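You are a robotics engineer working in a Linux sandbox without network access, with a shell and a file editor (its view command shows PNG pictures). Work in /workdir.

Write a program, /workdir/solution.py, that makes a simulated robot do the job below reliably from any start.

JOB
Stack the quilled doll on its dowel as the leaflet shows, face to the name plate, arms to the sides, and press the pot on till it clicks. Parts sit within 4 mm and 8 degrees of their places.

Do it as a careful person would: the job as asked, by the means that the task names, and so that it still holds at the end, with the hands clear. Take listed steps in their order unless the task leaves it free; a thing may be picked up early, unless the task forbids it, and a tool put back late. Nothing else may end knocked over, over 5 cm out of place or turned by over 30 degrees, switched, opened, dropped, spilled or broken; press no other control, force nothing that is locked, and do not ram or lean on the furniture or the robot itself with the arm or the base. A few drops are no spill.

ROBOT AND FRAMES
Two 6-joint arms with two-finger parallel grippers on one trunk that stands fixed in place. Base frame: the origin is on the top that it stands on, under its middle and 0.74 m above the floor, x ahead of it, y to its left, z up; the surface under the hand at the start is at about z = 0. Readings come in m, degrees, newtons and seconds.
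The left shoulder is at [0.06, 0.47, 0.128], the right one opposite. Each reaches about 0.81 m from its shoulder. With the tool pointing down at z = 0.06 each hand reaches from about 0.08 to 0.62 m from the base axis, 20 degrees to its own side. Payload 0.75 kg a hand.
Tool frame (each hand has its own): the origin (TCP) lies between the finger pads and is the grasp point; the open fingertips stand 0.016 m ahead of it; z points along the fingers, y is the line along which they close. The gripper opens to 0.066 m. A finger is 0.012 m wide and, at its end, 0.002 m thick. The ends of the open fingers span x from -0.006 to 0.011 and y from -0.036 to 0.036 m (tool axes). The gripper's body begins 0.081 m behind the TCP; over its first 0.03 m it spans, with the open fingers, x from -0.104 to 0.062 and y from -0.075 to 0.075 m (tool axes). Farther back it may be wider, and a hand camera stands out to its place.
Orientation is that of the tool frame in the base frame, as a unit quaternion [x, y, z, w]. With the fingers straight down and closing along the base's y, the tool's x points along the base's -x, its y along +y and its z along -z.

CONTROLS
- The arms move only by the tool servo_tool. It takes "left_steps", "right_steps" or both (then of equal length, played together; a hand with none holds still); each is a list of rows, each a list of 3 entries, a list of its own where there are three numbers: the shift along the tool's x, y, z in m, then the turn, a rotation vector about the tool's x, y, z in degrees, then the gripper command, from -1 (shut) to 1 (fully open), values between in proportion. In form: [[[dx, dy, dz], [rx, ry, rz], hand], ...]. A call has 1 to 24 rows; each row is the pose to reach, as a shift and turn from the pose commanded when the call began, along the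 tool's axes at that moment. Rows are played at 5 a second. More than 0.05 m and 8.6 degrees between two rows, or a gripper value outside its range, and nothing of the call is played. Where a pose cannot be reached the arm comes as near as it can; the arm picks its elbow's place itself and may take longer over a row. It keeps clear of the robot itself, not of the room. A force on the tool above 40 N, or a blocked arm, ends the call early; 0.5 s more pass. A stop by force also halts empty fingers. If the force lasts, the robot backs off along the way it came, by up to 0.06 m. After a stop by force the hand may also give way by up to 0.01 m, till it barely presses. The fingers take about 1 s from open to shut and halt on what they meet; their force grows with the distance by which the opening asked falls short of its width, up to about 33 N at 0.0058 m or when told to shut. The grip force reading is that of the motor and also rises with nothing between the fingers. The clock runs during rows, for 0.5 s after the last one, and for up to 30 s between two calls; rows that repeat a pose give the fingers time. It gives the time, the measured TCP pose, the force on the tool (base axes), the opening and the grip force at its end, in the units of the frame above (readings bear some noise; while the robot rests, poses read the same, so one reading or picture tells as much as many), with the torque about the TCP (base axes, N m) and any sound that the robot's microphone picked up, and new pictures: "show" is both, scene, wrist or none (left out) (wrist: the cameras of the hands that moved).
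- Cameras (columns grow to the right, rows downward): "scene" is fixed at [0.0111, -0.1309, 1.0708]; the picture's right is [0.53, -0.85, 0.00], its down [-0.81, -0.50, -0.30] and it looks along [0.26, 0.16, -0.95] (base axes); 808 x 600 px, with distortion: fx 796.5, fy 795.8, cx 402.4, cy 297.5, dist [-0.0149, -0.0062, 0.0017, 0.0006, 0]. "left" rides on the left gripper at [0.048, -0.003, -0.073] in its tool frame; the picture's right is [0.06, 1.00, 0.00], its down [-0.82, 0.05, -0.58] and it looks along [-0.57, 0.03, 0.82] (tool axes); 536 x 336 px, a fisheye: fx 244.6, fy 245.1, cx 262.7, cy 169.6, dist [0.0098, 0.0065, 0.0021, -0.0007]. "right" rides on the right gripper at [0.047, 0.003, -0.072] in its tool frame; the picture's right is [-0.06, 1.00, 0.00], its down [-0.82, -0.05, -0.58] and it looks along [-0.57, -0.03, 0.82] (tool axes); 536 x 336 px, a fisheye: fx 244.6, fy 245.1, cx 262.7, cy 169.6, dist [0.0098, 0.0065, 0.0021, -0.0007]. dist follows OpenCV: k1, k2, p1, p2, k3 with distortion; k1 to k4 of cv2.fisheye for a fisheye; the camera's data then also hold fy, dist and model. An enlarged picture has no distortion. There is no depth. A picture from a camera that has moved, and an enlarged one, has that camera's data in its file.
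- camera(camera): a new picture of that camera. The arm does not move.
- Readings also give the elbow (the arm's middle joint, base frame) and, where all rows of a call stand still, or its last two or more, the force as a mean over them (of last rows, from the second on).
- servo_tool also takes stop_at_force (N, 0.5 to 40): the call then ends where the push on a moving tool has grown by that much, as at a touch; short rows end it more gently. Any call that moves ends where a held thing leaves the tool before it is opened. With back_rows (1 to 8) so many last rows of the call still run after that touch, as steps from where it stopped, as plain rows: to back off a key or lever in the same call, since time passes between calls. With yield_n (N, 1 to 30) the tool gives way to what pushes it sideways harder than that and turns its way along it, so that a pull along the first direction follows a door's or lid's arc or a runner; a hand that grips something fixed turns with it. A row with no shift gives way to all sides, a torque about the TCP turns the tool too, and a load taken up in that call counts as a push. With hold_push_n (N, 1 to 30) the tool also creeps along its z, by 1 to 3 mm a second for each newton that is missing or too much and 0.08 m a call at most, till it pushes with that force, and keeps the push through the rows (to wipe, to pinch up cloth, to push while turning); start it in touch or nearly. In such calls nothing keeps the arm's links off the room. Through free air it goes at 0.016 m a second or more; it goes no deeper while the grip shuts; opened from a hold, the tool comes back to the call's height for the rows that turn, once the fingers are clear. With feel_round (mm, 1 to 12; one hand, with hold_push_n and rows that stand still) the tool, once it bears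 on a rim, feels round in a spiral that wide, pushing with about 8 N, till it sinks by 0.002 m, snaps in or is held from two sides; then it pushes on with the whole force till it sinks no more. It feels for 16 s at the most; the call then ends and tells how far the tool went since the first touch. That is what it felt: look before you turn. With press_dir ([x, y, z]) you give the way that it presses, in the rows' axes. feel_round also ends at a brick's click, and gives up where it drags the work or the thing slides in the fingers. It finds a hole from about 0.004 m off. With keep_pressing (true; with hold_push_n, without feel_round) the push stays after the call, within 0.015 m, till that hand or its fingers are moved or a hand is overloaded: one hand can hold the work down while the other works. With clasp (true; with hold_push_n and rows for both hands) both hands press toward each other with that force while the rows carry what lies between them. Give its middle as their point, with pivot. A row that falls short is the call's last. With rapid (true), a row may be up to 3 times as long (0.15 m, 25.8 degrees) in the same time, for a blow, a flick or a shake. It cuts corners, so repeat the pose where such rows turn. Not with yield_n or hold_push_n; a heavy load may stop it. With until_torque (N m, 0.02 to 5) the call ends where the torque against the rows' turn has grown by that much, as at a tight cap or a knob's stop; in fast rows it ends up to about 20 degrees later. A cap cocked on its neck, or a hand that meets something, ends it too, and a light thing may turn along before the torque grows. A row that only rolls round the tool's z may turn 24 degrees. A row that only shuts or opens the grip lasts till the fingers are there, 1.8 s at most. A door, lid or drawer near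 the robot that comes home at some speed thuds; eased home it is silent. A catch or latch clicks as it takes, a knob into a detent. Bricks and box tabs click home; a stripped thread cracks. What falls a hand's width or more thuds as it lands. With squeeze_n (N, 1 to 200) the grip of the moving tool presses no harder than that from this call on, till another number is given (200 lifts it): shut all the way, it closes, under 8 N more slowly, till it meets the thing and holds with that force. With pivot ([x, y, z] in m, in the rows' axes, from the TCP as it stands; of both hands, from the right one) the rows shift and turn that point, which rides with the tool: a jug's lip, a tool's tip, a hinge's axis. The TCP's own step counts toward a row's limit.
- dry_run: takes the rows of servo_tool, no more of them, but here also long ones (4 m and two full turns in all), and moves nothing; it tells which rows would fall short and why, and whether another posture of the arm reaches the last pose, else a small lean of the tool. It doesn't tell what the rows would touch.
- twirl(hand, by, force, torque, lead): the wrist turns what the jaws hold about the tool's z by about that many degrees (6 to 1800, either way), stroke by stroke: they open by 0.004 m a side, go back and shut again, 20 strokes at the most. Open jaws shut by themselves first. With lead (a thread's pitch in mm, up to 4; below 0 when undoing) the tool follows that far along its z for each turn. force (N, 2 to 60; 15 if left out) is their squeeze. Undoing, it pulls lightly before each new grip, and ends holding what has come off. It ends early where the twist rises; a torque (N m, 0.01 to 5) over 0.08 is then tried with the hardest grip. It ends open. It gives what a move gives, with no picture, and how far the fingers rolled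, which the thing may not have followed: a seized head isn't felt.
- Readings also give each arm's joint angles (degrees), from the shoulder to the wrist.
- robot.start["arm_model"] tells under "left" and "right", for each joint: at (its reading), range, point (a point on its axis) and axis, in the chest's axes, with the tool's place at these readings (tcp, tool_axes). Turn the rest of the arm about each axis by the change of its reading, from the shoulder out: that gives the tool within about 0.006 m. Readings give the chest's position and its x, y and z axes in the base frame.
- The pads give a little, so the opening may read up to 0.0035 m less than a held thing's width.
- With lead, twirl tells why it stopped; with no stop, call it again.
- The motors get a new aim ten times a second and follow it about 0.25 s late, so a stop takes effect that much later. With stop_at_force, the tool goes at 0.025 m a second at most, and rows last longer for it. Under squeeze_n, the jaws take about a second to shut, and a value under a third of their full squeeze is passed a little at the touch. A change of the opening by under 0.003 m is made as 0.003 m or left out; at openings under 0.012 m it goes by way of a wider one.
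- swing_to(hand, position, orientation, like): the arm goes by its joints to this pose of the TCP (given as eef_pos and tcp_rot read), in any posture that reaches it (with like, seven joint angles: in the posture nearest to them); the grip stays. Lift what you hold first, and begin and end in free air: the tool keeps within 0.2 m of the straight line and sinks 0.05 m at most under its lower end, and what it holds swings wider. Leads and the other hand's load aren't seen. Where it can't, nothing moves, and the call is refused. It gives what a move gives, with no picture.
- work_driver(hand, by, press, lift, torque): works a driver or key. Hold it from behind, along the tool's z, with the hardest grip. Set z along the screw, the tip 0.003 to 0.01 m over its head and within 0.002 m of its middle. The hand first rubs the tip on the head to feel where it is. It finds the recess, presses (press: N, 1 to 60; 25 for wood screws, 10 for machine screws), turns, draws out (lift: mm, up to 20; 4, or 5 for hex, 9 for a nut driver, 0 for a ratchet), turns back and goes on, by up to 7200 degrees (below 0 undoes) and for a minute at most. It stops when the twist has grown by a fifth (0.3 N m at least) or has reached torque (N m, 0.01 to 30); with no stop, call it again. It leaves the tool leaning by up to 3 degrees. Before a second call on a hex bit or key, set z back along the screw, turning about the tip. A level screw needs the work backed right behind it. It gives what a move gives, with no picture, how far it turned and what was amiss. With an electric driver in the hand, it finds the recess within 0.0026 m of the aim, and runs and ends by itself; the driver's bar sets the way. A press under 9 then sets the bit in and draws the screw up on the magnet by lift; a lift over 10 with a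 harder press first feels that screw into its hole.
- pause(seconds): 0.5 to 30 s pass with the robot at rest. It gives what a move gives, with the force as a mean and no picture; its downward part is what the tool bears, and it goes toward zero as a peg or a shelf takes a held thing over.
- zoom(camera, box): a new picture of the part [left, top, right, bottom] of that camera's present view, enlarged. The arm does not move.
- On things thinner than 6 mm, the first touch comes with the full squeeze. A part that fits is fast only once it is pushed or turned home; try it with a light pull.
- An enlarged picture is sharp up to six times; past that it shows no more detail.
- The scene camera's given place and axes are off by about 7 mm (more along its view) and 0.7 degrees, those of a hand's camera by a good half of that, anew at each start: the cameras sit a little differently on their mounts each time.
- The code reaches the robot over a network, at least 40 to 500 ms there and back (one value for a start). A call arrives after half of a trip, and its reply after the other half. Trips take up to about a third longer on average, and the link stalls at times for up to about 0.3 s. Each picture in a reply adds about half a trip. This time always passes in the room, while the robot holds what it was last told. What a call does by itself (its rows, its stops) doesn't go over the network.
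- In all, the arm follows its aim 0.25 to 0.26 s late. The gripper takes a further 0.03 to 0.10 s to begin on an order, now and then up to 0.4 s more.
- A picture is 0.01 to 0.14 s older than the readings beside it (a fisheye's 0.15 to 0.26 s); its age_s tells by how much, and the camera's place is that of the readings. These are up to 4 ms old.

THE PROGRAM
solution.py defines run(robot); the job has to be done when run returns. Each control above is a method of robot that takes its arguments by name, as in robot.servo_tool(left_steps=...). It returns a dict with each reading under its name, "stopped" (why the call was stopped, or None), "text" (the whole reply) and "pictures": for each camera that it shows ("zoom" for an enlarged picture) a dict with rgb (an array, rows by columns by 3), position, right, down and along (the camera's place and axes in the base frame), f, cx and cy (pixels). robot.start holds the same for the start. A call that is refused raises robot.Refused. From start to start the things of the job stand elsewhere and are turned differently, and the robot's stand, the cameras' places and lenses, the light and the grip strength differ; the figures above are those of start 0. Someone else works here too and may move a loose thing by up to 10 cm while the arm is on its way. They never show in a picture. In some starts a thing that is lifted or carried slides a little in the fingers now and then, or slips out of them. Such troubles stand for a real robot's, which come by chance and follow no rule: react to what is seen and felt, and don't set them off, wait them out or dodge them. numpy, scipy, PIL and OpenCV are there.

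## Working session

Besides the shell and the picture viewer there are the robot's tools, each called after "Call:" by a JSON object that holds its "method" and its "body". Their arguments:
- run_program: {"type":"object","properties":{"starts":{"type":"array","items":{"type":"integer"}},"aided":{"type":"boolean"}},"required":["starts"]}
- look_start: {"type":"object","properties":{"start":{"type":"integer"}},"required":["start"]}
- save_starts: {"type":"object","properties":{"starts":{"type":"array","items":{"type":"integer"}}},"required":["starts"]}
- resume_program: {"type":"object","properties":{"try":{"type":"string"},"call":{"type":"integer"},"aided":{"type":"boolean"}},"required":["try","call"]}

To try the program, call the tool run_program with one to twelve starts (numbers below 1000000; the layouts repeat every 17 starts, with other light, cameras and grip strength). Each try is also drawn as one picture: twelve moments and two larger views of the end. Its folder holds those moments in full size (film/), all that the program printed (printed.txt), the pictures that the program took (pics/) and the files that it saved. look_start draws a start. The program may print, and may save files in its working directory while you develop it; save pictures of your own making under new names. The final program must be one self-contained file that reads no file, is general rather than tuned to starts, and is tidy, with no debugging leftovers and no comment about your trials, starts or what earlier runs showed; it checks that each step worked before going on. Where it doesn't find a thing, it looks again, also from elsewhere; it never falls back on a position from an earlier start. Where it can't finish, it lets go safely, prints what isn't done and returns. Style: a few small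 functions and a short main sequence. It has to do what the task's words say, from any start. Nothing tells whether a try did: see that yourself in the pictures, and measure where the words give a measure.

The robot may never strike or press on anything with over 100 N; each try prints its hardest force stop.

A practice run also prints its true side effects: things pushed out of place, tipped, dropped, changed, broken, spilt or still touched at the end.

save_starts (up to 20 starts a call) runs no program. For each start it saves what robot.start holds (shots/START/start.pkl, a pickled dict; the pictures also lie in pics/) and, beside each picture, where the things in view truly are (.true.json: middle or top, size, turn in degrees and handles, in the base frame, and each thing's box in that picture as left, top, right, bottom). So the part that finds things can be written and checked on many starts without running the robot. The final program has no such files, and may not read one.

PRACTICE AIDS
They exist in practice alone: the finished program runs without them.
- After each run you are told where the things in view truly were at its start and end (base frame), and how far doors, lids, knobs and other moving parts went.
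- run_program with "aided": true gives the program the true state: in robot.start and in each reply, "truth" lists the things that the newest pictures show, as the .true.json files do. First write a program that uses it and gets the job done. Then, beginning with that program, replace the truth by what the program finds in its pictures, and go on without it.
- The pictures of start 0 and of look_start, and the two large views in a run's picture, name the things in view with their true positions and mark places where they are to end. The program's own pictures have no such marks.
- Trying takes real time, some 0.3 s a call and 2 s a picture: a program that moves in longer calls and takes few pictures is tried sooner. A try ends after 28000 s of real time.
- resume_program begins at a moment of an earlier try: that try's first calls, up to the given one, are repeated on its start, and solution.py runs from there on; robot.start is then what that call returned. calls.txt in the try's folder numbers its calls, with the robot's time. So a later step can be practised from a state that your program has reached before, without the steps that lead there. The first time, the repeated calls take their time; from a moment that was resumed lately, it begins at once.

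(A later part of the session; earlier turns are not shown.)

```bash
cd /workdir && ls && wc -l src/*.py && cat src/g_plan.py
```

```text
build.sh
dev
lg.sh
mont.py
pics
resume.sh
runs
seg.sh
shots
solution.py
src
start0
v
  107 src/a_geom.py
  194 src/b_models.py
  285 src/c_vision.py
  205 src/d_arm.py
   73 src/e_calib.py
  170 src/f_scene.py
  169 src/g_plan.py
  358 src/h_task.py
 1561 total
# ---------------------------------------------------------------- planning

FINGER_BALLS = np.array([(-2.4, 1, 14.8, 1.5), (5, 1, 14.8, 1.5), (-3, 2, 8, 3.5), (8, 2, 8, 3.5), (-4, 4, -3, 6),
                         (10, 4, -3, 6), (-5, 7, -18, 10), (13, 7, -18, 10), (-7, 13, -38, 16), (15, 13, -38, 16),
                         (0, 18, -62, 27)]) * MM  # x, y, z and radius
HAND_BALLS = np.array([(0, y, -101, 26) for y in (-60, -30, 0, 30, 60)]
                      + [(53, 0, -80, 17), (35, 0, -105, 22), (-93, 10, -116, 26), (-93, -10, -116, 26),
                         (-65, 0, -124, 28), (0, 0, -135, 38), (0, 0, -175, 46), (0, 0, -210, 50)]) * MM
SIGHT_LINE = unit(np.array([-0.46, 0, 0.89]))  # from the camera past the fingertips, in the hand's axes
CRUISE = DOWEL_TOP + 0.04


def room(arm, joints, blocks, opening, load=None, ample=1.5 * MM):
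    """The arm's least gap to the blocks; 1 is ample, which is more for bulkier members."""
    finger = FINGER_BALLS + [0, opening / 2, 0, 0]
    balls = np.vstack([finger, finger * [1, -1, 1, 1], HAND_BALLS])
    if load:
        balls = np.vstack([balls, np.insert(transform(arm.hold, load.points[::len(load.points) // 24]), 3, 4 * MM, 1)])
    poses = arm.pose_at(joints)
    elbow = elbow_places(arm.shoulder, joints)
    forearm = np.linspace(elbow[..., 1, :], origin(poses @ shift(-HAND_LENGTH * UP)), 6, axis=-2)
    centres = np.concatenate([transform(poses, balls[:, :3]), elbow, forearm], -2)
    radii = np.r_[balls[:, 3], [0.05] * 2, [0.04] * 6]
    gaps = np.min([block.distance(centres.reshape(-1, 3)) for block in blocks], axis=0).reshape(centres.shape[:-1])
    return ((gaps - radii) / (ample + radii / 4)).min(-1)


def awkwardness(arm, joints, blocks, opening, load=None):
    """Small where there is room and the joints are far from their limits, infinite where it cannot be."""
    leeway = np.minimum(joints - JOINT_RANGE[0], JOINT_RANGE[1] - joints).min(-1)
    cost, within = np.full(leeway.shape, np.inf), leeway > 0
    if within.any():
        gap = room(arm, joints[within], blocks, opening, load)
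        cost[within] = np.where(gap > 0, 2 * np.exp(-1.5 * abs(gap)), np.inf)
    return cost + np.exp(-np.maximum(leeway, 0) / 8)


def travel(scene, arm, goal):
    """Take the hand up, across and down to a pose, raising or drawing back the arm for more room."""
    detours = np.array([(0, -back, back - up, 0, 0, 0) for back in (-14, 0, 12, 30) for up in (0, 8, 20)])
    blocks, start, end = scene.obstacles(arm) + [hand_block(scene.other(arm).pose)], arm.joints, arm.joints_for(goal)

    def leg(a, b):
        gap = room(arm, np.linspace(a, b, int(abs(b - a).max() / 6) + 6), blocks, arm.width, arm.part, 0.02)
        return np.linalg.norm((b - a)[..., :3], axis=-1) / 100 + 8 * np.exp(-3 * gap.min(0))

    out, back = (np.clip(arm.joints_for(raised(T, max(CRUISE - origin(T)[2], 0))) + detours, *JOINT_RANGE)
                 for T in (arm.pose, goal))
    cost = leg(start, out)[:, None] + leg(out[:, None], back) + leg(back, end)
    i, k = np.unravel_index(cost.argmin(), cost.shape)
    arm.swing(out[i], back[k], end)


def bring(scene, arm, goal):
    """Send the other arm home, then take this one to a pose."""
    other = scene.other(arm)
    if not other.is_home:
        travel(scene, other, other.home)
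    travel(scene, arm, goal)


def go_and_face(scene, point, side, part=None):
    """Bring a free hand's camera to face a point, as nearly as may be from the given side."""
    heading, tilt, distance = grid(range(0, 360, 20), range(-30, 61, 15), [0.17, 0.22, 0.28, 0.34]).T
    berth, options = [post(origin(scene.stand), DOWEL_TOP, 0.08), post((0, 0), 0.04, 9)], []
    for arm in (arm for arm in scene.arms if not arm.part):
        poses = shift(point) @ hand_turn(heading, tilt) @ shift(-origin(arm.mount) - distance[:, None] * SIGHT_LINE)
        outward = -rotate(poses, SIGHT_LINE)
        sight = point + np.linspace(0.02, 0.17, 20)[:, None, None] * outward
        hidden = np.any([block.distance(sight) < 5 * MM for block in scene.obstacles(arm, part)], axis=(0, 1))
        joints = arm.joints_for(poses)
        cost = (awkwardness(arm, joints, scene.obstacles(arm) + berth, OPEN + 0.02) + 3 * hidden - 4 * outward @ side
                + 3 * distance + abs(joints - arm.joints).max(1) / 500 - joints[:, 2] / 200)
        options.append((cost.min(), arm, poses[cost.argmin()]))
    cost, arm, pose = min(options, key=lambda option: option[0])
    if cost == np.inf:
        raise Setback("no camera can get near enough")
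    bring(scene, arm, pose)
    return arm


def grips_on(part, frame):
    """Hand poses on the part, by tilt and heading in a frame, and how far the part juts out under the fingers."""
    tilt, heading = np.meshgrid(np.arange(-154, 155, 7), np.arange(0, 360, 10), indexing="ij")
    depth = max(17.5 * MM - part.below, 9 * MM)
    pinch = np.stack([(1.3 - 3 * np.clip(tilt / 30, -1, 1)) * MM, 0 * tilt, depth + 0 * tilt], -1)
    grips = frame @ hand_turn(heading, tilt) @ shift(-pinch)
    x, y, z = np.moveaxis(transform(inverse(grips), part.points), -1, 0) / MM
    under_finger = (z < 19) & (x > -12 + 0.31 * z) & (x < 16 - 0.41 * z)
    return grips, (abs(y) * under_finger).max(-1) * MM - part.radius


def wide_enough(part):
    return min(2 * part.radius + 12 * MM, OPEN)


def pick_cost(scene, arm, part, hands):
    """How awkward it is to take up or set down a part with these hand poses."""
    joints = arm.joints_for(np.array([raised(hands, height) for height in (0, 0.02, 0.04)]))
    return awkwardness(arm, joints, scene.obstacles(arm, part), wide_enough(part)).max(0)


def run_of(part):
    """How far the part travels from the tip of the dowel to its seat."""
    return DOWEL_TOP + part.below - seat_height(part)


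def threading_cost(scene, arm, part, hands):
    """How awkward it is to bring a part down to these hand poses, and how far it is left to slide."""
    rises = (run_of(part) + 20 * MM) * np.linspace(1, 0, 14) ** 1.3
    joints = arm.joints_for(np.array([raised(hands, rise) for rise in rises]))
    cost = np.maximum.accumulate(awkwardness(arm, joints, scene.obstacles(arm, part), 2 * part.radius + 8 * MM))
    longest_slide = 0 if part is POT else max(rises[0] - 0.08, 6 * MM)
    cost = np.moveaxis(cost, 0, -1) + np.where(rises <= longest_slide, 25 * rises, np.inf)
    return cost.min(-1), rises[cost.argmin(-1)]


def grip_options(scene, part, pose, frame, allowance):
    """For each arm that can take the part up: the cost of its best grip, the arm and that grip."""
    grips, juts = grips_on(part, frame)
    unhandy = np.where(juts < allowance, (tilt_of(hand_turn(0, 20) @ inverse(grips)) / 60) ** 2, np.inf)
    for arm in scene.arms:
        cost = pick_cost(scene, arm, part, pose @ grips) + unhandy
        rows = np.isfinite(cost).any(1)
        if rows.any():
            threading = np.minimum(threading_cost(scene, arm, part, scene.seat(part) @ grips[rows])[0], 10)
            cost[rows] += np.min([np.roll(threading, k // 10, 1) for k in range(0, 360, part.period or 10)], axis=0)
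            yield cost.min(), arm, grips.reshape(-1, 4, 4)[cost.argmin()]


def plan_grip(scene, part, pose):
    """The arm and grip with which the part can be threaded on, or else at least be set down better."""
    by_its_sides, anyhow = (np.eye(4), 0.5 * MM), (moved_to(inverse(pose), 0), 1.5 * MM)
    options = list(grip_options(scene, part, pose, *by_its_sides)) or list(grip_options(scene, part, pose, *anyhow))
    if not options:
        raise Setback(f"no hand can get at the {part.name}")
    return min(options, key=lambda option: option[0])[1:]


def lookout(scene, arm, over):
    """A hand pose near the one over the dowel from which the dowel shows past the part held."""
    across, along, rise = grid(np.linspace(-0.04, 0.04, 5), np.linspace(-0.1, 0.1, 21), [0, 0.015, 0.03]).T
    poses = shift(across[:, None] * over[:3, 1] + along[:, None] * np.cross(UP, over[:3, 1])) @ raised(over, rise)
    view = arm.without_load(arm.photograph())
    free = cv2.distanceTransform(np.uint8(np.pad(view.clear[90:-90, 20:-20], [(90, 90), (20, 20)])), cv2.DIST_L2, 3)
    dowel = grid([0], [0], np.linspace(DOWEL_TOP - 0.02, DOWEL_TOP, 24))
    marks = transform(scene.stand, np.vstack([dowel, grid([-0.048, 0, 0.048], [-0.048, 0, 0.048], [BASE_TOP])]))
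    shows = sample(np.minimum(free / 25, 1), view.project(transform(arm.pose @ inverse(poses), marks)), 0).mean(1)
    cost = awkwardness(arm, arm.joints_for(poses), scene.obstacles(arm), arm.width, arm.part)
    return poses[np.argmin(np.minimum(cost, 99) / 4 - 4 * shows + 5 * apart(poses, over))]


def resting_place(scene, arm):
    """A hand pose that stands its part, as upright as may be, where it can be taken up from many sides."""
    part, blocks = arm.part, scene.obstacles(arm)
    places = grid(np.arange(0.1, 0.45, 0.03), np.arange(-0.42, 0.43, 0.03), [BOARD_TOP])
    gap = np.sort([block.distance(places) for block in blocks], axis=0)[1]
    places = places[gap > part.extent + 0.03] * [1, 1, 0]
    turns = hand_turn(*grid(range(0, 360, 30), range(-60, 61, 4)).T)
    lowest = transform(turns @ arm.hold, part.points)[..., 2].min(1)
    hands = shift(places[:, None]) @ raised(turns, MM - lowest)
    cost = np.array([pick_cost(scene, arm, part, hand) for hand in hands])
    cost += (10 * np.minimum(cost, 2).mean(1, keepdims=True)
             + abs(wrap(tilt_of(turns @ arm.hold), 180 if part.two_sided else 360)) / 10)
    if not np.isfinite(cost).any():
        raise Setback(f"there is no room to set the {part.name} down")
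    return hands.reshape(-1, 4, 4)[cost.argmin()]
```

```bash
cd /workdir && cat src/h_task.py
```

```text
# ---------------------------------------------------------------- finding things

SURVEY = [  # for the left hand: its place, its heading as seen from the shoulder, its tilt
    ((0.30, 0.30, 0.24), 30, 15), ((0.20, 0.30, 0.26), 110, 30), ((0.34, 0.32, 0.26), 150, 35),
    ((0.34, 0.18, 0.26), 110, 25), ((0.26, 0.04, 0.25), 150, 30), ((0.18, 0.14, 0.23), 100, 40),
    ((0.20, 0.20, 0.24), -40, 15), ((0.24, 0.24, 0.24), -110, 30)]


def tour(arm):
    """Take the arm over its side of the table and home again, giving a wide view at each stop."""
    for place, heading, tilt in SURVEY:
        place = np.multiply(place, [1, arm.sign, 1])
        x, y, _ = arm.shoulder - place
        arm.swing(arm.joints_for(shift(place) @ hand_turn(np.degrees(np.arctan2(y, x)) + arm.sign * heading, tilt)))
        yield arm.photograph()
    arm.swing(arm.joints_for(arm.home))


def first_survey(scene):
    """Calibrate the arms and their cameras and map the table."""
    wide, cork, fingers = ({arm: [] for arm in scene.arms} for _ in range(3))
    for arm in scene.arms:
        arm.line(arm.home)
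    for arm in scene.arms:
        for view in tour(arm):
            wide[arm].append(view.picture)
            table = np.array([arm.view_of(picture).colours_at(NEAR_TABLE) for picture in wide[arm]])
            arm.gain *= TABLE_RGB / table_colour(table)
            fingers[arm].append(arm.photograph(2.3, (263, 135)))
            inward = cv2.distanceTransform(np.pad(cork_mask(arm.view_of(view.picture)), 1), cv2.DIST_L2, 3)
            if inward.max() > 10:
                middle = view.on_level(np.array(cv2.minMaxLoc(inward)[3]), BOARD_TOP)
                cork[arm].append(arm.look_at(middle, 0.26).picture)
    calibrate({arm: list(map(arm.view_of, wide[arm] + cork[arm])) for arm in scene.arms}, fingers)
    take_stock(scene, [arm.view_of(picture) for arm in scene.arms for picture in wide[arm]])


def go_home(scene):
    bring(scene, scene.arms[0], scene.arms[0].home)


def take_stock(scene, views):
    scene.map(views)
    for part in reversed(scene.loose):
        with suppress(Setback):
            examine(scene, part)
    find_name_plate(scene)


def fit_stand(scene, view):
    last = raised(scene.stand, -origin(scene.stand)[2])
    shape = StandOutline(scene.stacked, origin(inverse(last) @ view.pose))
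    steps = np.arange(-12, 13, 6) * MM
    rough = [fit_edges(view, shape, start, (18, 12, 8, 6), firmness=(1, 1, 3000, 1e6, 1e6, 1))[0]
             for start in shift(grid(steps, steps, [0])) @ last]
    return max((fit_edges(view, shape, pose, (5, 4, 3, 3), last, (1, 1, 500, 300, 300, 1)) for pose in rough),
               key=lambda entry: entry[1].mean())


def sight_stand(scene, view):
    """Measure the stand's pose anew, making most sure of the dowel's tip."""
    pose, fits = fit_stand(scene, view)
    if fits.mean() < (0.5 if scene.stacked else 0.6) or abs(origin(pose)[2]) > 8 * MM:
        raise Setback("the stand is not where it was")
    scene.stand = shift(transform(pose, DOWEL_TOP * UP)[0] - DOWEL_TOP * UP) @ turn("z", yaw_of(pose))


def find_stand(scene, arm):
    """Measure the stand's pose from where the arm is, or else search for it; gives the arm that saw it."""
    for _ in range(6):
        with suppress(Setback):
            sight_stand(scene, arm.without_load(arm.look_at(origin(scene.stand) + 0.06 * UP, 0.24)))
            return arm
        arm = go_and_face(scene, origin(scene.stand), next(scene.sides))
        scene.map_stand(plan_view([arm.photograph()]))
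    raise Setback("the stand cannot be found")


def find_name_plate(scene):
    """Look at the stand's sides in turn and take the one with the plate as its front; gives the arm that saw it."""
    plate = grid([BASE_HALF + MM], np.linspace(-0.02, 0.02, 30), np.linspace(0.011, 0.019, 6))
    for _ in range(10):
        expected = scene.stand
        arm = go_and_face(scene, transform(expected, plate).mean(0), unit(expected[:3, 0] + 0.7 * UP))
        arm = find_stand(scene, arm)
        points = transform(scene.stand, plate)
        view = arm.look_at(points.mean(0), 0.15)
        strips = points + np.linspace(-4 * MM, 4 * MM, 17)[:, None, None] * scene.stand[:3, 0]
        if colour_map(np.nan_to_num(view.colours_at(strips)), "brass").mean(1).max() > 0.4:
            return arm
        if apart(expected, scene.stand) < 0.02:
            scene.stand = scene.stand @ turn("z", 90)
    raise Setback("the name plate cannot be found")


def identify(scene, arm, part, spot):
    """Make sure that the part is at this spot, and see how it lies; the head is judged by its face."""
    view = arm.look_at(origin(spot), 2 * part.extent + 0.05)
    pose = locate(view, part, spot)
    if part.colour == "blue" and BODICE in scene.loose and blue_part_at(view, pose) is not part:
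        raise Setback(f"this is not the {part.name}")
    scene.note(part, pose)
    if part is HEAD:
        arm = go_and_face(scene, origin(pose), unit(pose[:3, 0] + 1.2 * UP), HEAD)
        with suppress(Setback):
            scene.note(HEAD, locate(arm.look_at(origin(pose), 0.09), HEAD, pose))


def spots_around(scene, arm, part, guess):
    yield guess
    yield from scene.spots(scene.plan_without_leaflet([arm.photograph()]), part)


def examine(scene, part):
    """Look closely at and around the places where the part may be, from two sides if need be."""
    for guess in scene.loose[part] * 2:
        arm = go_and_face(scene, origin(guess), next(scene.sides), part)
        for spot in spots_around(scene, arm, part, guess):
            with suppress(Setback):
                return identify(scene, arm, part, spot)
    raise Setback(f"the {part.name} cannot be found")


def find_part(scene, part):
    """Look for a part where it was last seen, and then all over the table."""
    try:
        examine(scene, part)
    except Setback:
        go_home(scene)
        take_stock(scene, [view for arm in scene.arms for view in tour(arm)])
        examine(scene, part)


# ---------------------------------------------------------------- handling parts

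SQUEEZE, FULL_SQUEEZE, FIRM_PUSH = 16, 200, 32  # newtons


def measure_hold(arm):
    """See how the part sits in the fingers."""
    arm.check_grip()
    view = arm.look_at(origin(arm.load), 2 * arm.part.extent + 0.025)
    hand = view.pose @ inverse(arm.mount)
    arm.hold = inverse(hand) @ locate(view, arm.part, hand @ arm.hold, enough=0.9)


def approach(scene, part):
    """Bring a hand over the part: gives the arm, the part's pose as seen from there, and the grip."""
    for within in (8, 11, 14):
        planned = scene.loose[part][0]
        arm, grip = plan_grip(scene, part, planned)
        bring(scene, arm, raised(planned @ grip, scene.clearance(planned)))
        if not arm.faces(planned):
            arm.set_opening(wide_enough(part))
            arm.glide(raised(planned @ grip, 0.04))
        view = arm.look_at(origin(planned), 2 * part.extent + 0.036)
        arm.opening = OPEN
        seen = scene.note(part, locate(view, part, planned, enough=1.1))
        if apart(planned, scene.loose[part][0]) < 5 * MM and difference(part, planned, seen) < within:
            return arm, seen, moved_to(planned, origin(seen)) @ grip
    raise Setback(f"the {part.name} does not lie still")


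def take_hold(scene, part):
    """Grip a part; one that is on the dowel already also tells where the dowel is."""
    arm, pose, hand = approach(scene, part)
    if scene.is_threaded(part, pose, 9 * MM):
        scene.stand = shift((origin(pose) - origin(scene.stand)) * [1, 1, 0]) @ scene.stand
    arm.set_opening(wide_enough(part))
    arm.settle(raised(hand, part.above + 7 * MM), (1.5 * MM, 1.5 * MM, 3 * MM))
    arm.settle(hand, (1.5 * MM, 1.5 * MM, MM))
    arm.part, arm.hold = part, inverse(arm.pose) @ pose
    arm.set_opening(0, squeeze_n=SQUEEZE)
    arm.check_grip()
    return arm


def rise(scene, arm):
    stretch = 0.02 if arm.part and scene.at_dowel(arm.pose, 0.03) else 0.06
    arm.glide(raised(arm.pose, scene.clearance(arm.pose)), stretch)


def let_go(scene, arm):
    """Open the fingers a little, draw them back and lift the hand clear."""
    scene.loose[arm.part], arm.part = [arm.load], None
    arm.set_opening(arm.width + 9 * MM)
    arm.line(arm.pose @ shift(-0.025 * UP), 0.01)
    rise(scene, arm)
    arm.opening = OPEN


def over_seat(scene, arm, height):
    """The nearest hand pose that holds the part in line with the dowel, this high over its seat."""
    return raised(turned_like(arm.part, scene.seat(arm.part), arm.load), height) @ inverse(arm.hold)


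def carry_to_dowel(scene, arm):
    """Take the part to where the dowel shows past it; true if the dowel is seen where it was."""
    part = arm.part
    hands = scene.seat(part) @ turn("z", np.arange(0, 360, part.period or 10)) @ inverse(arm.hold)
    cost = threading_cost(scene, arm, part, hands)[0]
    if cost.min() == np.inf:
        raise Setback(f"the {part.name} needs another grip")
    bring(scene, arm, lookout(scene, arm, raised(hands[cost.argmin()], run_of(part) + 18 * MM)))
    with suppress(Setback):
        sight_stand(scene, arm.without_load(arm.look_at(origin(scene.stand) + 0.12 * UP, 0.16)))
        return True
    find_stand(scene, arm)
    return False


def has_slipped(arm):
    """Measure the hold anew; true if it has changed so much that the way must be planned again."""
    before = arm.hold
    measure_hold(arm)
    return difference(arm.part, before, arm.hold) > 12 or apart(before, arm.hold) > 7 * MM


def enter_tip(scene, arm):
    """Lower the part onto the tip of the dowel."""
    tip = run_of(arm.part)
    if has_slipped(arm):
        return
    arm.settle(over_seat(scene, arm, tip + 14 * MM), (2 * MM, 2 * MM, 5 * MM))
    if has_slipped(arm):
        return
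    arm.line(over_seat(scene, arm, tip + 7 * MM))
    arm.settle(over_seat(scene, arm, tip + 3 * MM), (1.1 * MM, 1.1 * MM, 4 * MM))
    arm.glide(over_seat(scene, arm, tip - 10 * MM), 5 * MM)
    measure_hold(arm)


def guide_down(scene, arm):
    """Take the part down the dowel as far as the hand can follow, turning it to the front."""
    slide = threading_cost(scene, arm, arm.part, over_seat(scene, arm, 0)[None])[1][0]
    least = 1.5 * MM if arm.part.period else 5 * MM  # keeps the fingertips off the part below
    arm.glide(over_seat(scene, arm, np.clip(slide + MM, least, run_of(arm.part) - 12 * MM)))


def press_home(scene, arm):
    """Push the pot straight down till it clicks, then ease off."""
    arm.set_opening(0, squeeze_n=FULL_SQUEEZE)
    arm.creep(-1.5 * MM, until=lambda: scene.pot_is_fast or arm.push > FIRM_PUSH)
    arm.creep(1.5 * MM, until=lambda: arm.push < 4)
    if not scene.pot_is_fast:
        raise Setback("the pot has not clicked")


def thread_on(scene, arm):
    """Bring the part held onto the dowel, turned about the right way."""
    for _ in range(6):
        if scene.is_threaded(arm.part, arm.load) and difference(arm.part, scene.seat(arm.part), arm.load) < 30:
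            return
        rise(scene, arm)
        measure_hold(arm)
        if carry_to_dowel(scene, arm):
            enter_tip(scene, arm)
    raise Setback(f"the {arm.part.name} does not go on the dowel")


def set_down(scene, arm):
    rise(scene, arm)
    with suppress(Setback):
        measure_hold(arm)
    hand = resting_place(scene, arm)
    bring(scene, arm, raised(hand, 0.04))
    arm.glide(hand, 0.01)


def free_hands(scene):
    """After a setback: leave what the hands hold on the dowel or on the table, and lift them clear."""
    for arm in scene.arms:
        if arm.part and arm.is_empty:
            scene.loose[arm.part].append(shift(origin(arm.pose) * [1, 1, 0]))
            arm.part = None
            arm.set_opening(0.02)
        if arm.part:
            if not scene.is_threaded(arm.part, arm.load, 6 * MM):
                set_down(scene, arm)
            let_go(scene, arm)
        elif origin(arm.pose)[2] < CRUISE:
            rise(scene, arm)
        arm.opening = OPEN


def is_seated(scene, arm, part, within=4):
    """Look at the doll from where the arm is; true if the part is in its place, to within so many degrees."""
    seat = scene.seat(part)
    try:
        pose = locate(arm.look_at(origin(seat), 2 * part.extent + 0.04), part, seat, enough=1.1)
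    except Setback:
        return False
    height = (origin(pose) - origin(seat))[2]
    if height > -7 * MM:
        scene.loose[part] = [pose]
    return (scene.at_dowel(pose, 6 * MM) and abs(height) < 7 * MM and (part is not POT or scene.pot_is_fast)
            and difference(part, seat, pose) < (within if part.period else 12))


def is_done(scene, arm, part):
    """Whether the part is seated; the head, alike either way up from behind, is also checked from the front."""
    if not is_seated(scene, arm, part):
        return False
    if part is HEAD:
        arm = go_and_face(scene, origin(scene.seat(HEAD)), unit(scene.stand[:3, 0] + UP), HEAD)
        return is_seated(scene, arm, HEAD, within=12)
    return True


def add_part(scene, part):
    """Work on a part till it is seen in its place on the dowel."""
    for attempt in range(9):
        try:
            if attempt:
                free_hands(scene)
                onlooker = go_and_face(scene, origin(scene.seat(part)), next(scene.sides), part)
                if is_done(scene, find_stand(scene, onlooker), part):
                    return
            if attempt or not scene.loose[part]:
                find_part(scene, part)
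            arm = take_hold(scene, part)
            thread_on(scene, arm)
            (press_home if part is POT else guide_down)(scene, arm)
            let_go(scene, arm)
            if is_done(scene, arm, part):
                return
        except Setback as setback:
            print(f"Setback: {setback}.")
    raise Setback(f"the {part.name} could not be put in its place")


def build_doll(scene):
    for part in LEAFLET_ORDER[len(scene.stacked):]:
        add_part(scene, part)
        scene.stacked.append(part)
        del scene.loose[part]


def persist(step, scene):
    """Give a step three tries."""
    for _ in range(2):
        with suppress(Setback):
            return step(scene)
    step(scene)


def run(robot):
    scene = Scene([Arm(robot, "left"), Arm(robot, "right")])
    try:
        persist(first_survey, scene)
        build_doll(scene)
    except Setback as setback:
        missing = ", ".join(part.name for part in LEAFLET_ORDER[len(scene.stacked):])
        print(f"Stopping: {setback}. Not in place: {missing}.")
    if scene.leaflet is not None:
        for step in (free_hands, go_home):
            with suppress(Setback):
                persist(step, scene)
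```

```bash
cd /workdir && cat src/f_scene.py src/d_arm.py
```

```text
# ---------------------------------------------------------------- the table and what is on it

PIXEL = 1.5 * MM
PLAN = np.stack(np.meshgrid(np.arange(-0.08, 0.75, PIXEL), np.arange(-0.6, 0.56, PIXEL), 12 * MM), -1)[:, :, 0]
WORK_AREA = (abs(PLAN[..., 1]) < 0.53) & (PLAN[..., 0] > np.where(abs(PLAN[..., 1]) < 0.33, -0.04, 0.06))
NEAR_TABLE = grid(np.arange(0, 0.32, 0.005), np.arange(-0.5, 0.5, 0.005), [0])[None]


def plan_view(views):
    """The table from straight above: the median of what the views show of each spot."""
    greens = [view.colours_at(PLAN[::8, ::8])[..., 1] + 0.001 for view in views]
    usual = np.nanmedian(greens + [np.full_like(greens[0], TABLE_RGB[1])], axis=0)
    gains, strips = [np.nanmedian(usual / green) for green in greens], []
    for strip in np.array_split(PLAN, 8):
        layers = np.sort([view.colours_at(strip) * gain for view, gain in zip(views, gains)], axis=0)
        strips.append(np.take_along_axis(layers, np.isfinite(layers).sum(0)[None] // 2, 0)[0])
    return np.vstack([np.where(np.isnan(strip), np.float32(TABLE_RGB), strip) for strip in strips])


def find_shapes(score, shapes, least):
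    """Poses, best first, where a map of the table is high inside one of the blocks and low around it."""
    count = int((np.linalg.norm(shapes[0].half[:2]) + shapes[0].rounding) / PIXEL)
    steps, responses, poses = np.arange(-count - 10, count + 11) * PIXEL, [], []
    for shape in shapes:
        gap = shape.distance(grid(steps, steps, [0])).reshape(len(steps), -1).T
        inside, around = gap <= 0, (gap > 2 * PIXEL) & (gap < 9 * PIXEL)
        responses.append(cv2.filter2D(np.float32(score), -1, inside / inside.sum() - around / around.sum()))
    response = np.max(responses, axis=0)
    while response.max() > least and len(poses) < 3:
        u, v = cv2.minMaxLoc(response)[3]
        poses.append(shift(PLAN[v, u] * [1, 1, 0]) @ shapes[np.argmax([r[v, u] for r in responses])].pose)
        cv2.circle(response, (u, v), int(1.3 * count) + 3, 0, -1)
    return poses


class Block:
    """A box that stands on its pose's origin, widened all round by `rounding`."""

    def __init__(self, pose, size, rounding=0.0):
        self.pose, self.half, self.rounding = pose, np.array(size) / 2, rounding

    def distance(self, points):
        x, y, z = np.moveaxis(abs(transform(inverse(self.pose), points) - self.half * UP) - self.half, -1, 0)
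        beside = np.hypot(np.maximum(x, 0), np.maximum(y, 0)) - self.rounding
        return np.hypot(np.maximum(beside, 0), np.maximum(z, 0))


def post(place, height, radius):
    return Block(shift([*place[:2], 0]), (0, 0, height), radius)


def rectangles(length, width, yaws):
    return [Block(turn("z", yaw), (length, width, 0)) for yaw in yaws]


def hand_block(pose):
    return Block(pose @ shift(-0.25 * UP), (0.1, 0.05, 0.27), 0.06)


def blocks_of(part, pose):
    return [Block(pose @ lathe.frame @ shift(lathe.outer[0, 1] * UP), (0, 0, np.ptp(lathe.outer[:, 1])),
                  lathe.outer[:, 0].max() + 2 * MM) for lathe in part.lathes]


class Scene:
    """Where the stand, the leaflet, the boards and the parts are."""

    def __init__(self, arms):
        self.arms, self.stacked, self.loose = arms, [], {}
        self.leaflet, self.boards, self.stand = None, [], turn("z", 180)
        self.sides = cycle((turn("z", [180, 120, 240, 60, 300]) @ turn("y", 30))[:, :3, 2])  # to look from

    def map(self, views):
        plan = plan_view(views)
        paper = np.clip(5 * (plan.min(2) - 0.55), 0, 1) * (plan[..., 0] > 0.94 * plan[..., 1])
        ahead = cv2.dilate(paper, np.ones((1, 12)), anchor=(11, 0))
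        feet = find_shapes(paper - np.roll(ahead, 10, 1), rectangles(0.015, 0.42, range(-24, 25, 2)), 0.15)
        if not feet or not self.map_stand(plan):
            raise Setback("the stand or the leaflet cannot be found")
        self.leaflet = feet[0] @ shift([-0.008, 0, 0])
        self.boards = find_shapes(colour_map(plan, "cork"), rectangles(0.21, 0.19, range(0, 180, 3)), 0.4)
        plan = self.plan_without_leaflet(views)
        self.loose = {part: self.spots(plan, part) for part in LEAFLET_ORDER[len(self.stacked):]}

    def map_stand(self, plan):
        stands = find_shapes(colour_map(plan, "wood"), rectangles(0.096, 0.096, range(0, 90, 3)), 0.3)
        if stands:
            self.stand = stands[0] @ turn("z", 90 * round(yaw_of(inverse(stands[0]) @ self.stand) / 90))
        return bool(stands)

    def plan_without_leaflet(self, views):
        sheet = grid([0], np.linspace(-0.215, 0.215, 20), np.linspace(0, 0.31, 20))
        for view in views:
            view.hide(np.vstack(transform(self.leaflet @ turn("y", [29, 34]), sheet)))
        return plan_view(views)

    def spots(self, plan, part):
        """Likely places of a part in a plan view, away from the robot, the stand and the leaflet."""
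        x, y, _ = np.moveaxis(transform(inverse(self.leaflet), PLAN), -1, 0)
        free = ((x < 0) | (abs(y) > 0.215) & (x < 0.2)) & WORK_AREA
        for block in self.robot_blocks() + [Block(self.stand, (0.09, 0.09, 1))]:
            free &= block.distance(PLAN) > 12 * MM
        score = colour_map(plan, "dark" if part is HEAD else part.colour, 2 * part.radius / PIXEL) * free
        return [self.rested(part, pose) for pose in find_shapes(score, [post((0, 0), 0, part.radius)], 0.2)]

    def rested(self, part, pose):
        """A measured pose, put right in height if the part lies on the table or on a board."""
        points = transform(pose, part.points)
        feet = (points if tilt_of(pose) > 4 else origin(pose)[None]) * [1, 1, 0]
        on_board = np.any([block.distance(feet) == 0 for block in self.board_blocks(-4 * MM)], axis=0)
        gap = (points[:, 2] - BOARD_TOP * on_board).min()
        return raised(pose, -gap) if gap < 3 * MM else pose

    def note(self, part, pose):
        """Record where a part has been seen; gives its pose, set level if it is nearly so."""
        if tilt_of(pose) < 4:
            pose = moved_to(turn("z", yaw_of(pose)), origin(pose))
        self.loose[part] = [self.rested(part, pose)]
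        return pose

    def seat(self, part):
        return raised(self.stand, seat_height(part))

    @property
    def pot_is_fast(self):
        return max(arm.pot_sound for arm in self.arms)[1] in ("click", "snap")

    def at_dowel(self, pose, within):
        return np.linalg.norm((origin(pose) - origin(self.stand))[:2]) < within

    def is_threaded(self, part, pose, within=3 * MM):
        """Whether the dowel is in the part's hole."""
        depth = run_of(part) - (origin(pose) - origin(self.seat(part)))[2]
        return (part is POT and self.pot_is_fast
                or self.at_dowel(pose, within) and depth > 6 * MM and abs(wrap(tilt_of(pose), 180)) < 10)

    def clearance(self, pose):
        """How far a hand or part must rise to be clear of the things around it."""
        height = origin(pose)[2]
        return max(0.04, DOWEL_TOP + 0.03 - height) if self.at_dowel(pose, 0.045) else 0.04 * (height < 0.06)

    def board_blocks(self, margin):
        return [Block(board, (0.21 + 2 * margin, 0.19 + 2 * margin, BOARD_TOP)) for board in self.boards]

    def robot_blocks(self):
        mounts = [post(arm.shoulder, *size) for arm in self.arms for size in ((0.08, 0.115), (0.2, 0.07))]
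        return mounts + [post((0, 0), 0.12, 0.06), post((0, 0), 1.2, 0.035)]

    def room_blocks(self):
        table, side_wall = Block(shift(-UP), (9, 9, 1)), Block(shift([0, -1.125, 0]), (9, 1, 1))
        leaflet = Block(self.leaflet @ turn("y", 28) @ shift([0.09, 0, 0]), (0.18, 0.425, 0.31))
        back_wall = Block(self.leaflet @ shift([0.72, 0, 0]), (1, 9, 1))
        overhang = Block(self.leaflet @ shift([0.58, 0, 0.33]), (1, 9, 1))
        return [table, side_wall, leaflet, back_wall, overhang]

    def other(self, arm):
        return next(other for other in self.arms if other is not arm)

    def obstacles(self, arm, but=None):
        """Everything, save one part, that an arm could run into while the other arm is at home."""
        blocks = self.robot_blocks() + self.room_blocks() + self.board_blocks(MM) + [hand_block(self.other(arm).home)]
        blocks += [Block(self.stand, (0.102, 0.102, BASE_TOP)), post(origin(self.stand), DOWEL_TOP, 3 * MM)]
        for part in self.stacked:
            blocks += blocks_of(part, self.seat(part))
        for part, poses in self.loose.items():
            if poses and part not in (but, arm.part):
                blocks += blocks_of(part, poses[0]) + blocks_of(part, raised(poses[0], 3 * MM))[:1]
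        return blocks


# ---------------------------------------------------------------- the arms

UPPER_ARM, FOREARM, HAND_LENGTH = np.array([0.06, 0, 0.3]), 0.3, 0.2
JOINT_RANGE = np.array([(-150, -98, 38, -160, 18, -168), (150, 66, 170, 160, 121, 168)])  # with margins
SAG = np.array([0, 0.55, 0.7, 0, 0, 0])  # degrees that the joints hang below their command
PLAY = np.array([0.26, 0.44, 0.46, 0.1, 0.1, 0.1])  # and that friction holds them back
OPEN = 66 * MM
BEARING = 14  # newtons; a downward push beyond this is more than friction
WIDE = 1.4  # the least enlargement used


def tool_pose(shoulder, joints):
    q = np.moveaxis(joints, -1, 0)
    return (shift(shoulder) @ turn("z", q[0]) @ turn("y", q[1]) @ shift(UPPER_ARM) @ turn("y", q[2])
            @ shift(FOREARM * UP) @ turn("z", q[3]) @ turn("y", q[4]) @ turn("z", q[5]) @ shift(HAND_LENGTH * UP))


def joint_angles(shoulder, T):
    """Joint angles for tool pose(s); a pose beyond reach gives a stretched arm."""
    x, y, z = np.moveaxis(origin(T) - HAND_LENGTH * T[..., :3, 2] - shoulder, -1, 0)
    upper, span = np.linalg.norm(UPPER_ARM), np.sqrt(x * x + y * y + z * z)
    rise, fall = (np.degrees(np.arccos(np.clip((a * a + span * span - b * b) / (2 * a * span), -1, 1)))
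                  for a, b in ((upper, FOREARM), (FOREARM, upper)))
    swing, lean = np.degrees([np.arctan2(y, x), np.arctan2(np.hypot(x, y), z)])
    crank = np.degrees(np.arctan2(UPPER_ARM[0], UPPER_ARM[2]))
    W = turn("y", -lean - fall) @ turn("z", -swing) @ T
    twist, roll = np.degrees([np.arctan2(W[..., 1, 2], W[..., 0, 2]), np.arctan2(W[..., 2, 1], -W[..., 2, 0])])
    return np.stack([swing, lean - rise - crank, rise + fall + crank, twist, tilt_of(W), roll], -1)


def elbow_places(shoulder, joints):
    """The bend at the top of the upper arm, and the elbow joint."""
    upper_arm = shift(shoulder) @ turn("z", joints[..., 0]) @ turn("y", joints[..., 1])
    return transform(upper_arm, np.array([UPPER_ARM * UP, UPPER_ARM]))


def hand_turn(heading, tilt):
    """Fingers down, the camera's side toward the heading and raised by the tilt."""
    return turn("z", heading) @ turn("y", np.negative(tilt)) @ turn("x", 180)


class Arm:
    """An arm with its gripper and camera. Joint angles are as read; poses are the true ones."""

    def __init__(self, robot, side):
        self.robot, self.side, self.sign = robot, side, 1 if side == "left" else -1
        self.shoulder = np.array([0.06, 0.47 * self.sign, 0.128])
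        self.home = shift([0.27, 0.42 * self.sign, 0.25]) @ hand_turn(180, 0)
        self.offsets, self.tool = np.zeros(6), np.eye(4)  # errors of the joints and of the fingers' place
        self.slack = np.zeros(6)  # how far friction holds each joint back at present
        self.opening, self.part, self.hold = OPEN, None, None  # `hold` is the held part's pose in the hand
        self.pot_sound = 0, ""  # when the pot was last heard in this hand, and what it was
        self.read(robot.start)
        self.lens = robot.start["pictures"][side]
        self.mount = self.stated_mount = inverse(self.pose) @ camera_pose(self.lens)
        self.gain = TABLE_RGB / table_colour(self.lens["rgb"][:120, 150:390])

    def read(self, reply, at_rest=False):
        turned = spin(Rotation.from_quat(reply[f"{self.side}_tcp_rot"]).as_rotvec())
        self.joints = joint_angles(self.shoulder, shift(reply[f"{self.side}_eef_pos"]) @ turned)
        self.width, self.push = reply[f"{self.side}_width"], reply[f"{self.side}_wrist_force"][2]
        self.reply, self.at_rest = reply, at_rest
        for sound in re.findall("click|snap|pop", reply["text"].partition("heard:")[2]) * (self.part is POT):
            self.pot_sound = reply["time_s"], sound

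    def call(self, control, **arguments):
        try:
            return getattr(self.robot, control)(**arguments)
        except self.robot.Refused as refusal:
            raise Setback(f"the robot refused: {refusal}") from refusal

    def pose_at(self, joints):
        return tool_pose(self.shoulder, joints + self.offsets) @ self.tool

    def joints_for(self, poses):
        return joint_angles(self.shoulder, poses @ inverse(self.tool)) - self.offsets

    @property
    def pose(self):
        return self.pose_at(self.joints)

    @property
    def load(self):
        """The pose of the part held."""
        return self.pose @ self.hold

    @property
    def is_home(self):
        return apart(self.pose, self.home) < 0.03

    @property
    def is_empty(self):
        """Whether the fingers have shut on nothing thicker than the dowel."""
        return self.width < 7 * MM

    def check_grip(self):
        if self.is_empty:
            raise Setback(f"the {self.part.name} is not in the fingers")

    def servo(self, steps, **options):
        grip = float(2 * self.opening / OPEN - 1)
        rows = [[origin(T).tolist(), np.degrees(rotvec_of(T)).tolist(), grip] for T in steps]
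        self.read(self.call("servo_tool", **{f"{self.side}_steps": rows}, **options))

    def follow(self, path, **options):
        """Play up to 24 rows of joint angles, shifted so as to make up for the joints' friction."""
        path = np.array([self.joints, *path]) - SAG + self.slack
        poses, nudged = tool_pose(self.shoulder, path), tool_pose(self.shoulder, path[:, None] + 0.001 * np.eye(6))
        leads = np.zeros((len(path), 3))
        for row in range(1, len(path)):
            J = np.c_[origin(nudged[row]) - origin(poses[row]), rotvec_of(nudged[row] @ inverse(poses[row]))].T / 0.001
            lost, redo = np.zeros(6), np.linalg.pinv(J)[:, :3] @ J[:3]
            for _ in range(12):
                lost = np.clip(self.slack + path[row] - path[row - 1] + redo @ lost, -PLAY, PLAY) - self.slack
            self.slack = self.slack + lost
            leads[row:] += J[:3] @ lost
        self.servo((inverse(poses[0]) @ shift(leads) @ poses)[1:], **options)
        if self.reply["stopped"]:
            self.slack = np.minimum(SAG, PLAY)
            raise Setback(f"the {self.side} arm {self.reply['stopped']}")

    def swing(self, *stations):
        """Go by the joints through the given sets of joint angles."""
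        rows = [self.joints]
        for joints in stations:
            poses = self.pose_at(np.linspace(rows[-1], joints, 21))
            steps = inverse(poses[:-1]) @ poses[1:]
            count = 20 * max(np.linalg.norm(origin(steps), axis=1).max() / 0.028, angle_of(steps).max() / 7.5)
            rows.extend(np.linspace(rows[-1], joints, int(count) + 2)[1:])
        for first in range(0, len(rows) - 1, 23):
            self.follow(rows[first:first + 24])

    def line(self, pose, stride=0.025, **options):
        """Go straight to a pose; a turn too small for the wrist to follow is left out."""
        start = self.pose
        way, twist = origin(pose) - origin(start), rotvec_of(pose @ inverse(start))
        twist *= np.linalg.norm(twist) > 0.015
        count = min(int(max(np.linalg.norm(way) / stride, np.linalg.norm(twist) / 0.1)) + 1, 24)
        share = np.linspace(0, 1, count + 1)[1:, None]
        self.follow(self.joints_for(moved_to(spin(share * twist) @ start, origin(start) + share * way)), **options)

    def glide(self, pose, stretch=0.02):
        """Go straight to a pose, correcting the way after each stretch; false if the hand bears on something."""
        start = self.pose
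        for place in np.linspace(origin(start), origin(pose), int(apart(start, pose) / stretch) + 2)[1:]:
            self.line(moved_to(pose, place), stretch / 3)
            if self.push > BEARING and place[2] < origin(start)[2]:
                return False
        return True

    def settle(self, pose, tolerance=(MM, MM, MM)):
        """Go straight to a pose and correct what the soft joints leave over."""
        for _ in range(8):
            self.line(pose, 0.01)
            if np.linalg.norm((origin(pose) - origin(self.pose)) / tolerance) < 1 or self.push > BEARING:
                break
        if apart(pose, self.pose) > 5 * MM:
            raise Setback(f"the {self.side} hand is held back")

    def creep(self, step, until):
        """Aim straight up or down in small steps till a condition holds."""
        start = self.pose
        for _ in range(25):
            if until():
                break
            self.line(raised(start, (origin(self.pose) - origin(start))[2] + step))

    def set_opening(self, opening, **options):
        self.opening = min(opening, OPEN)
        self.servo([np.eye(4)] * 2, **options)

    def photograph(self, zoom=WIDE, middle=(268, 168)):
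        if not self.at_rest:
            self.read(self.call("pause", seconds=0.5), at_rest=True)
        half = np.array([268, 168]) / zoom
        middle = np.clip(middle, half, [536, 336] - half)
        box = np.r_[middle - half, middle + half].astype(int).tolist()
        return self.view_of(self.call("zoom", camera=self.side, box=box)["pictures"]["zoom"])

    def faces(self, pose):
        """Whether a thing with this pose is well within the camera's view."""
        return unit(origin(inverse(self.pose @ self.mount) @ pose))[2] > 0.85

    def look_at(self, point, span):
        """An enlarged view of about `span` metres around a point."""
        x, y, z = transform(inverse(self.pose @ self.mount), point)[0]
        off_axis = np.arctan2(np.hypot(x, y), z) * unit(np.array([x, y]))
        zoom = 536 / self.lens["f"] * np.linalg.norm([x, y, z]) / span
        return self.photograph(np.clip(zoom, WIDE, 6), [self.lens["cx"], self.lens["cy"]] + self.lens["f"] * off_axis)

    def true_camera(self, stated):
        return self.pose_at(joint_angles(self.shoulder, stated @ inverse(self.stated_mount))) @ self.mount

    def view_of(self, picture):
        view = View(picture, self.true_camera(camera_pose(picture)), self.gain)
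        for side in (-1, 1):
            view.hide(transform(view.pose @ inverse(self.mount), (FINGER + [0, self.width / 2, 0]) * [1, side, 1]))
        return view

    def without_load(self, view):
        for lathe in self.part.lathes if self.part else []:
            view.hide(transform(self.load, lathe.surface(1.5 * MM)[0]))
        return view
```

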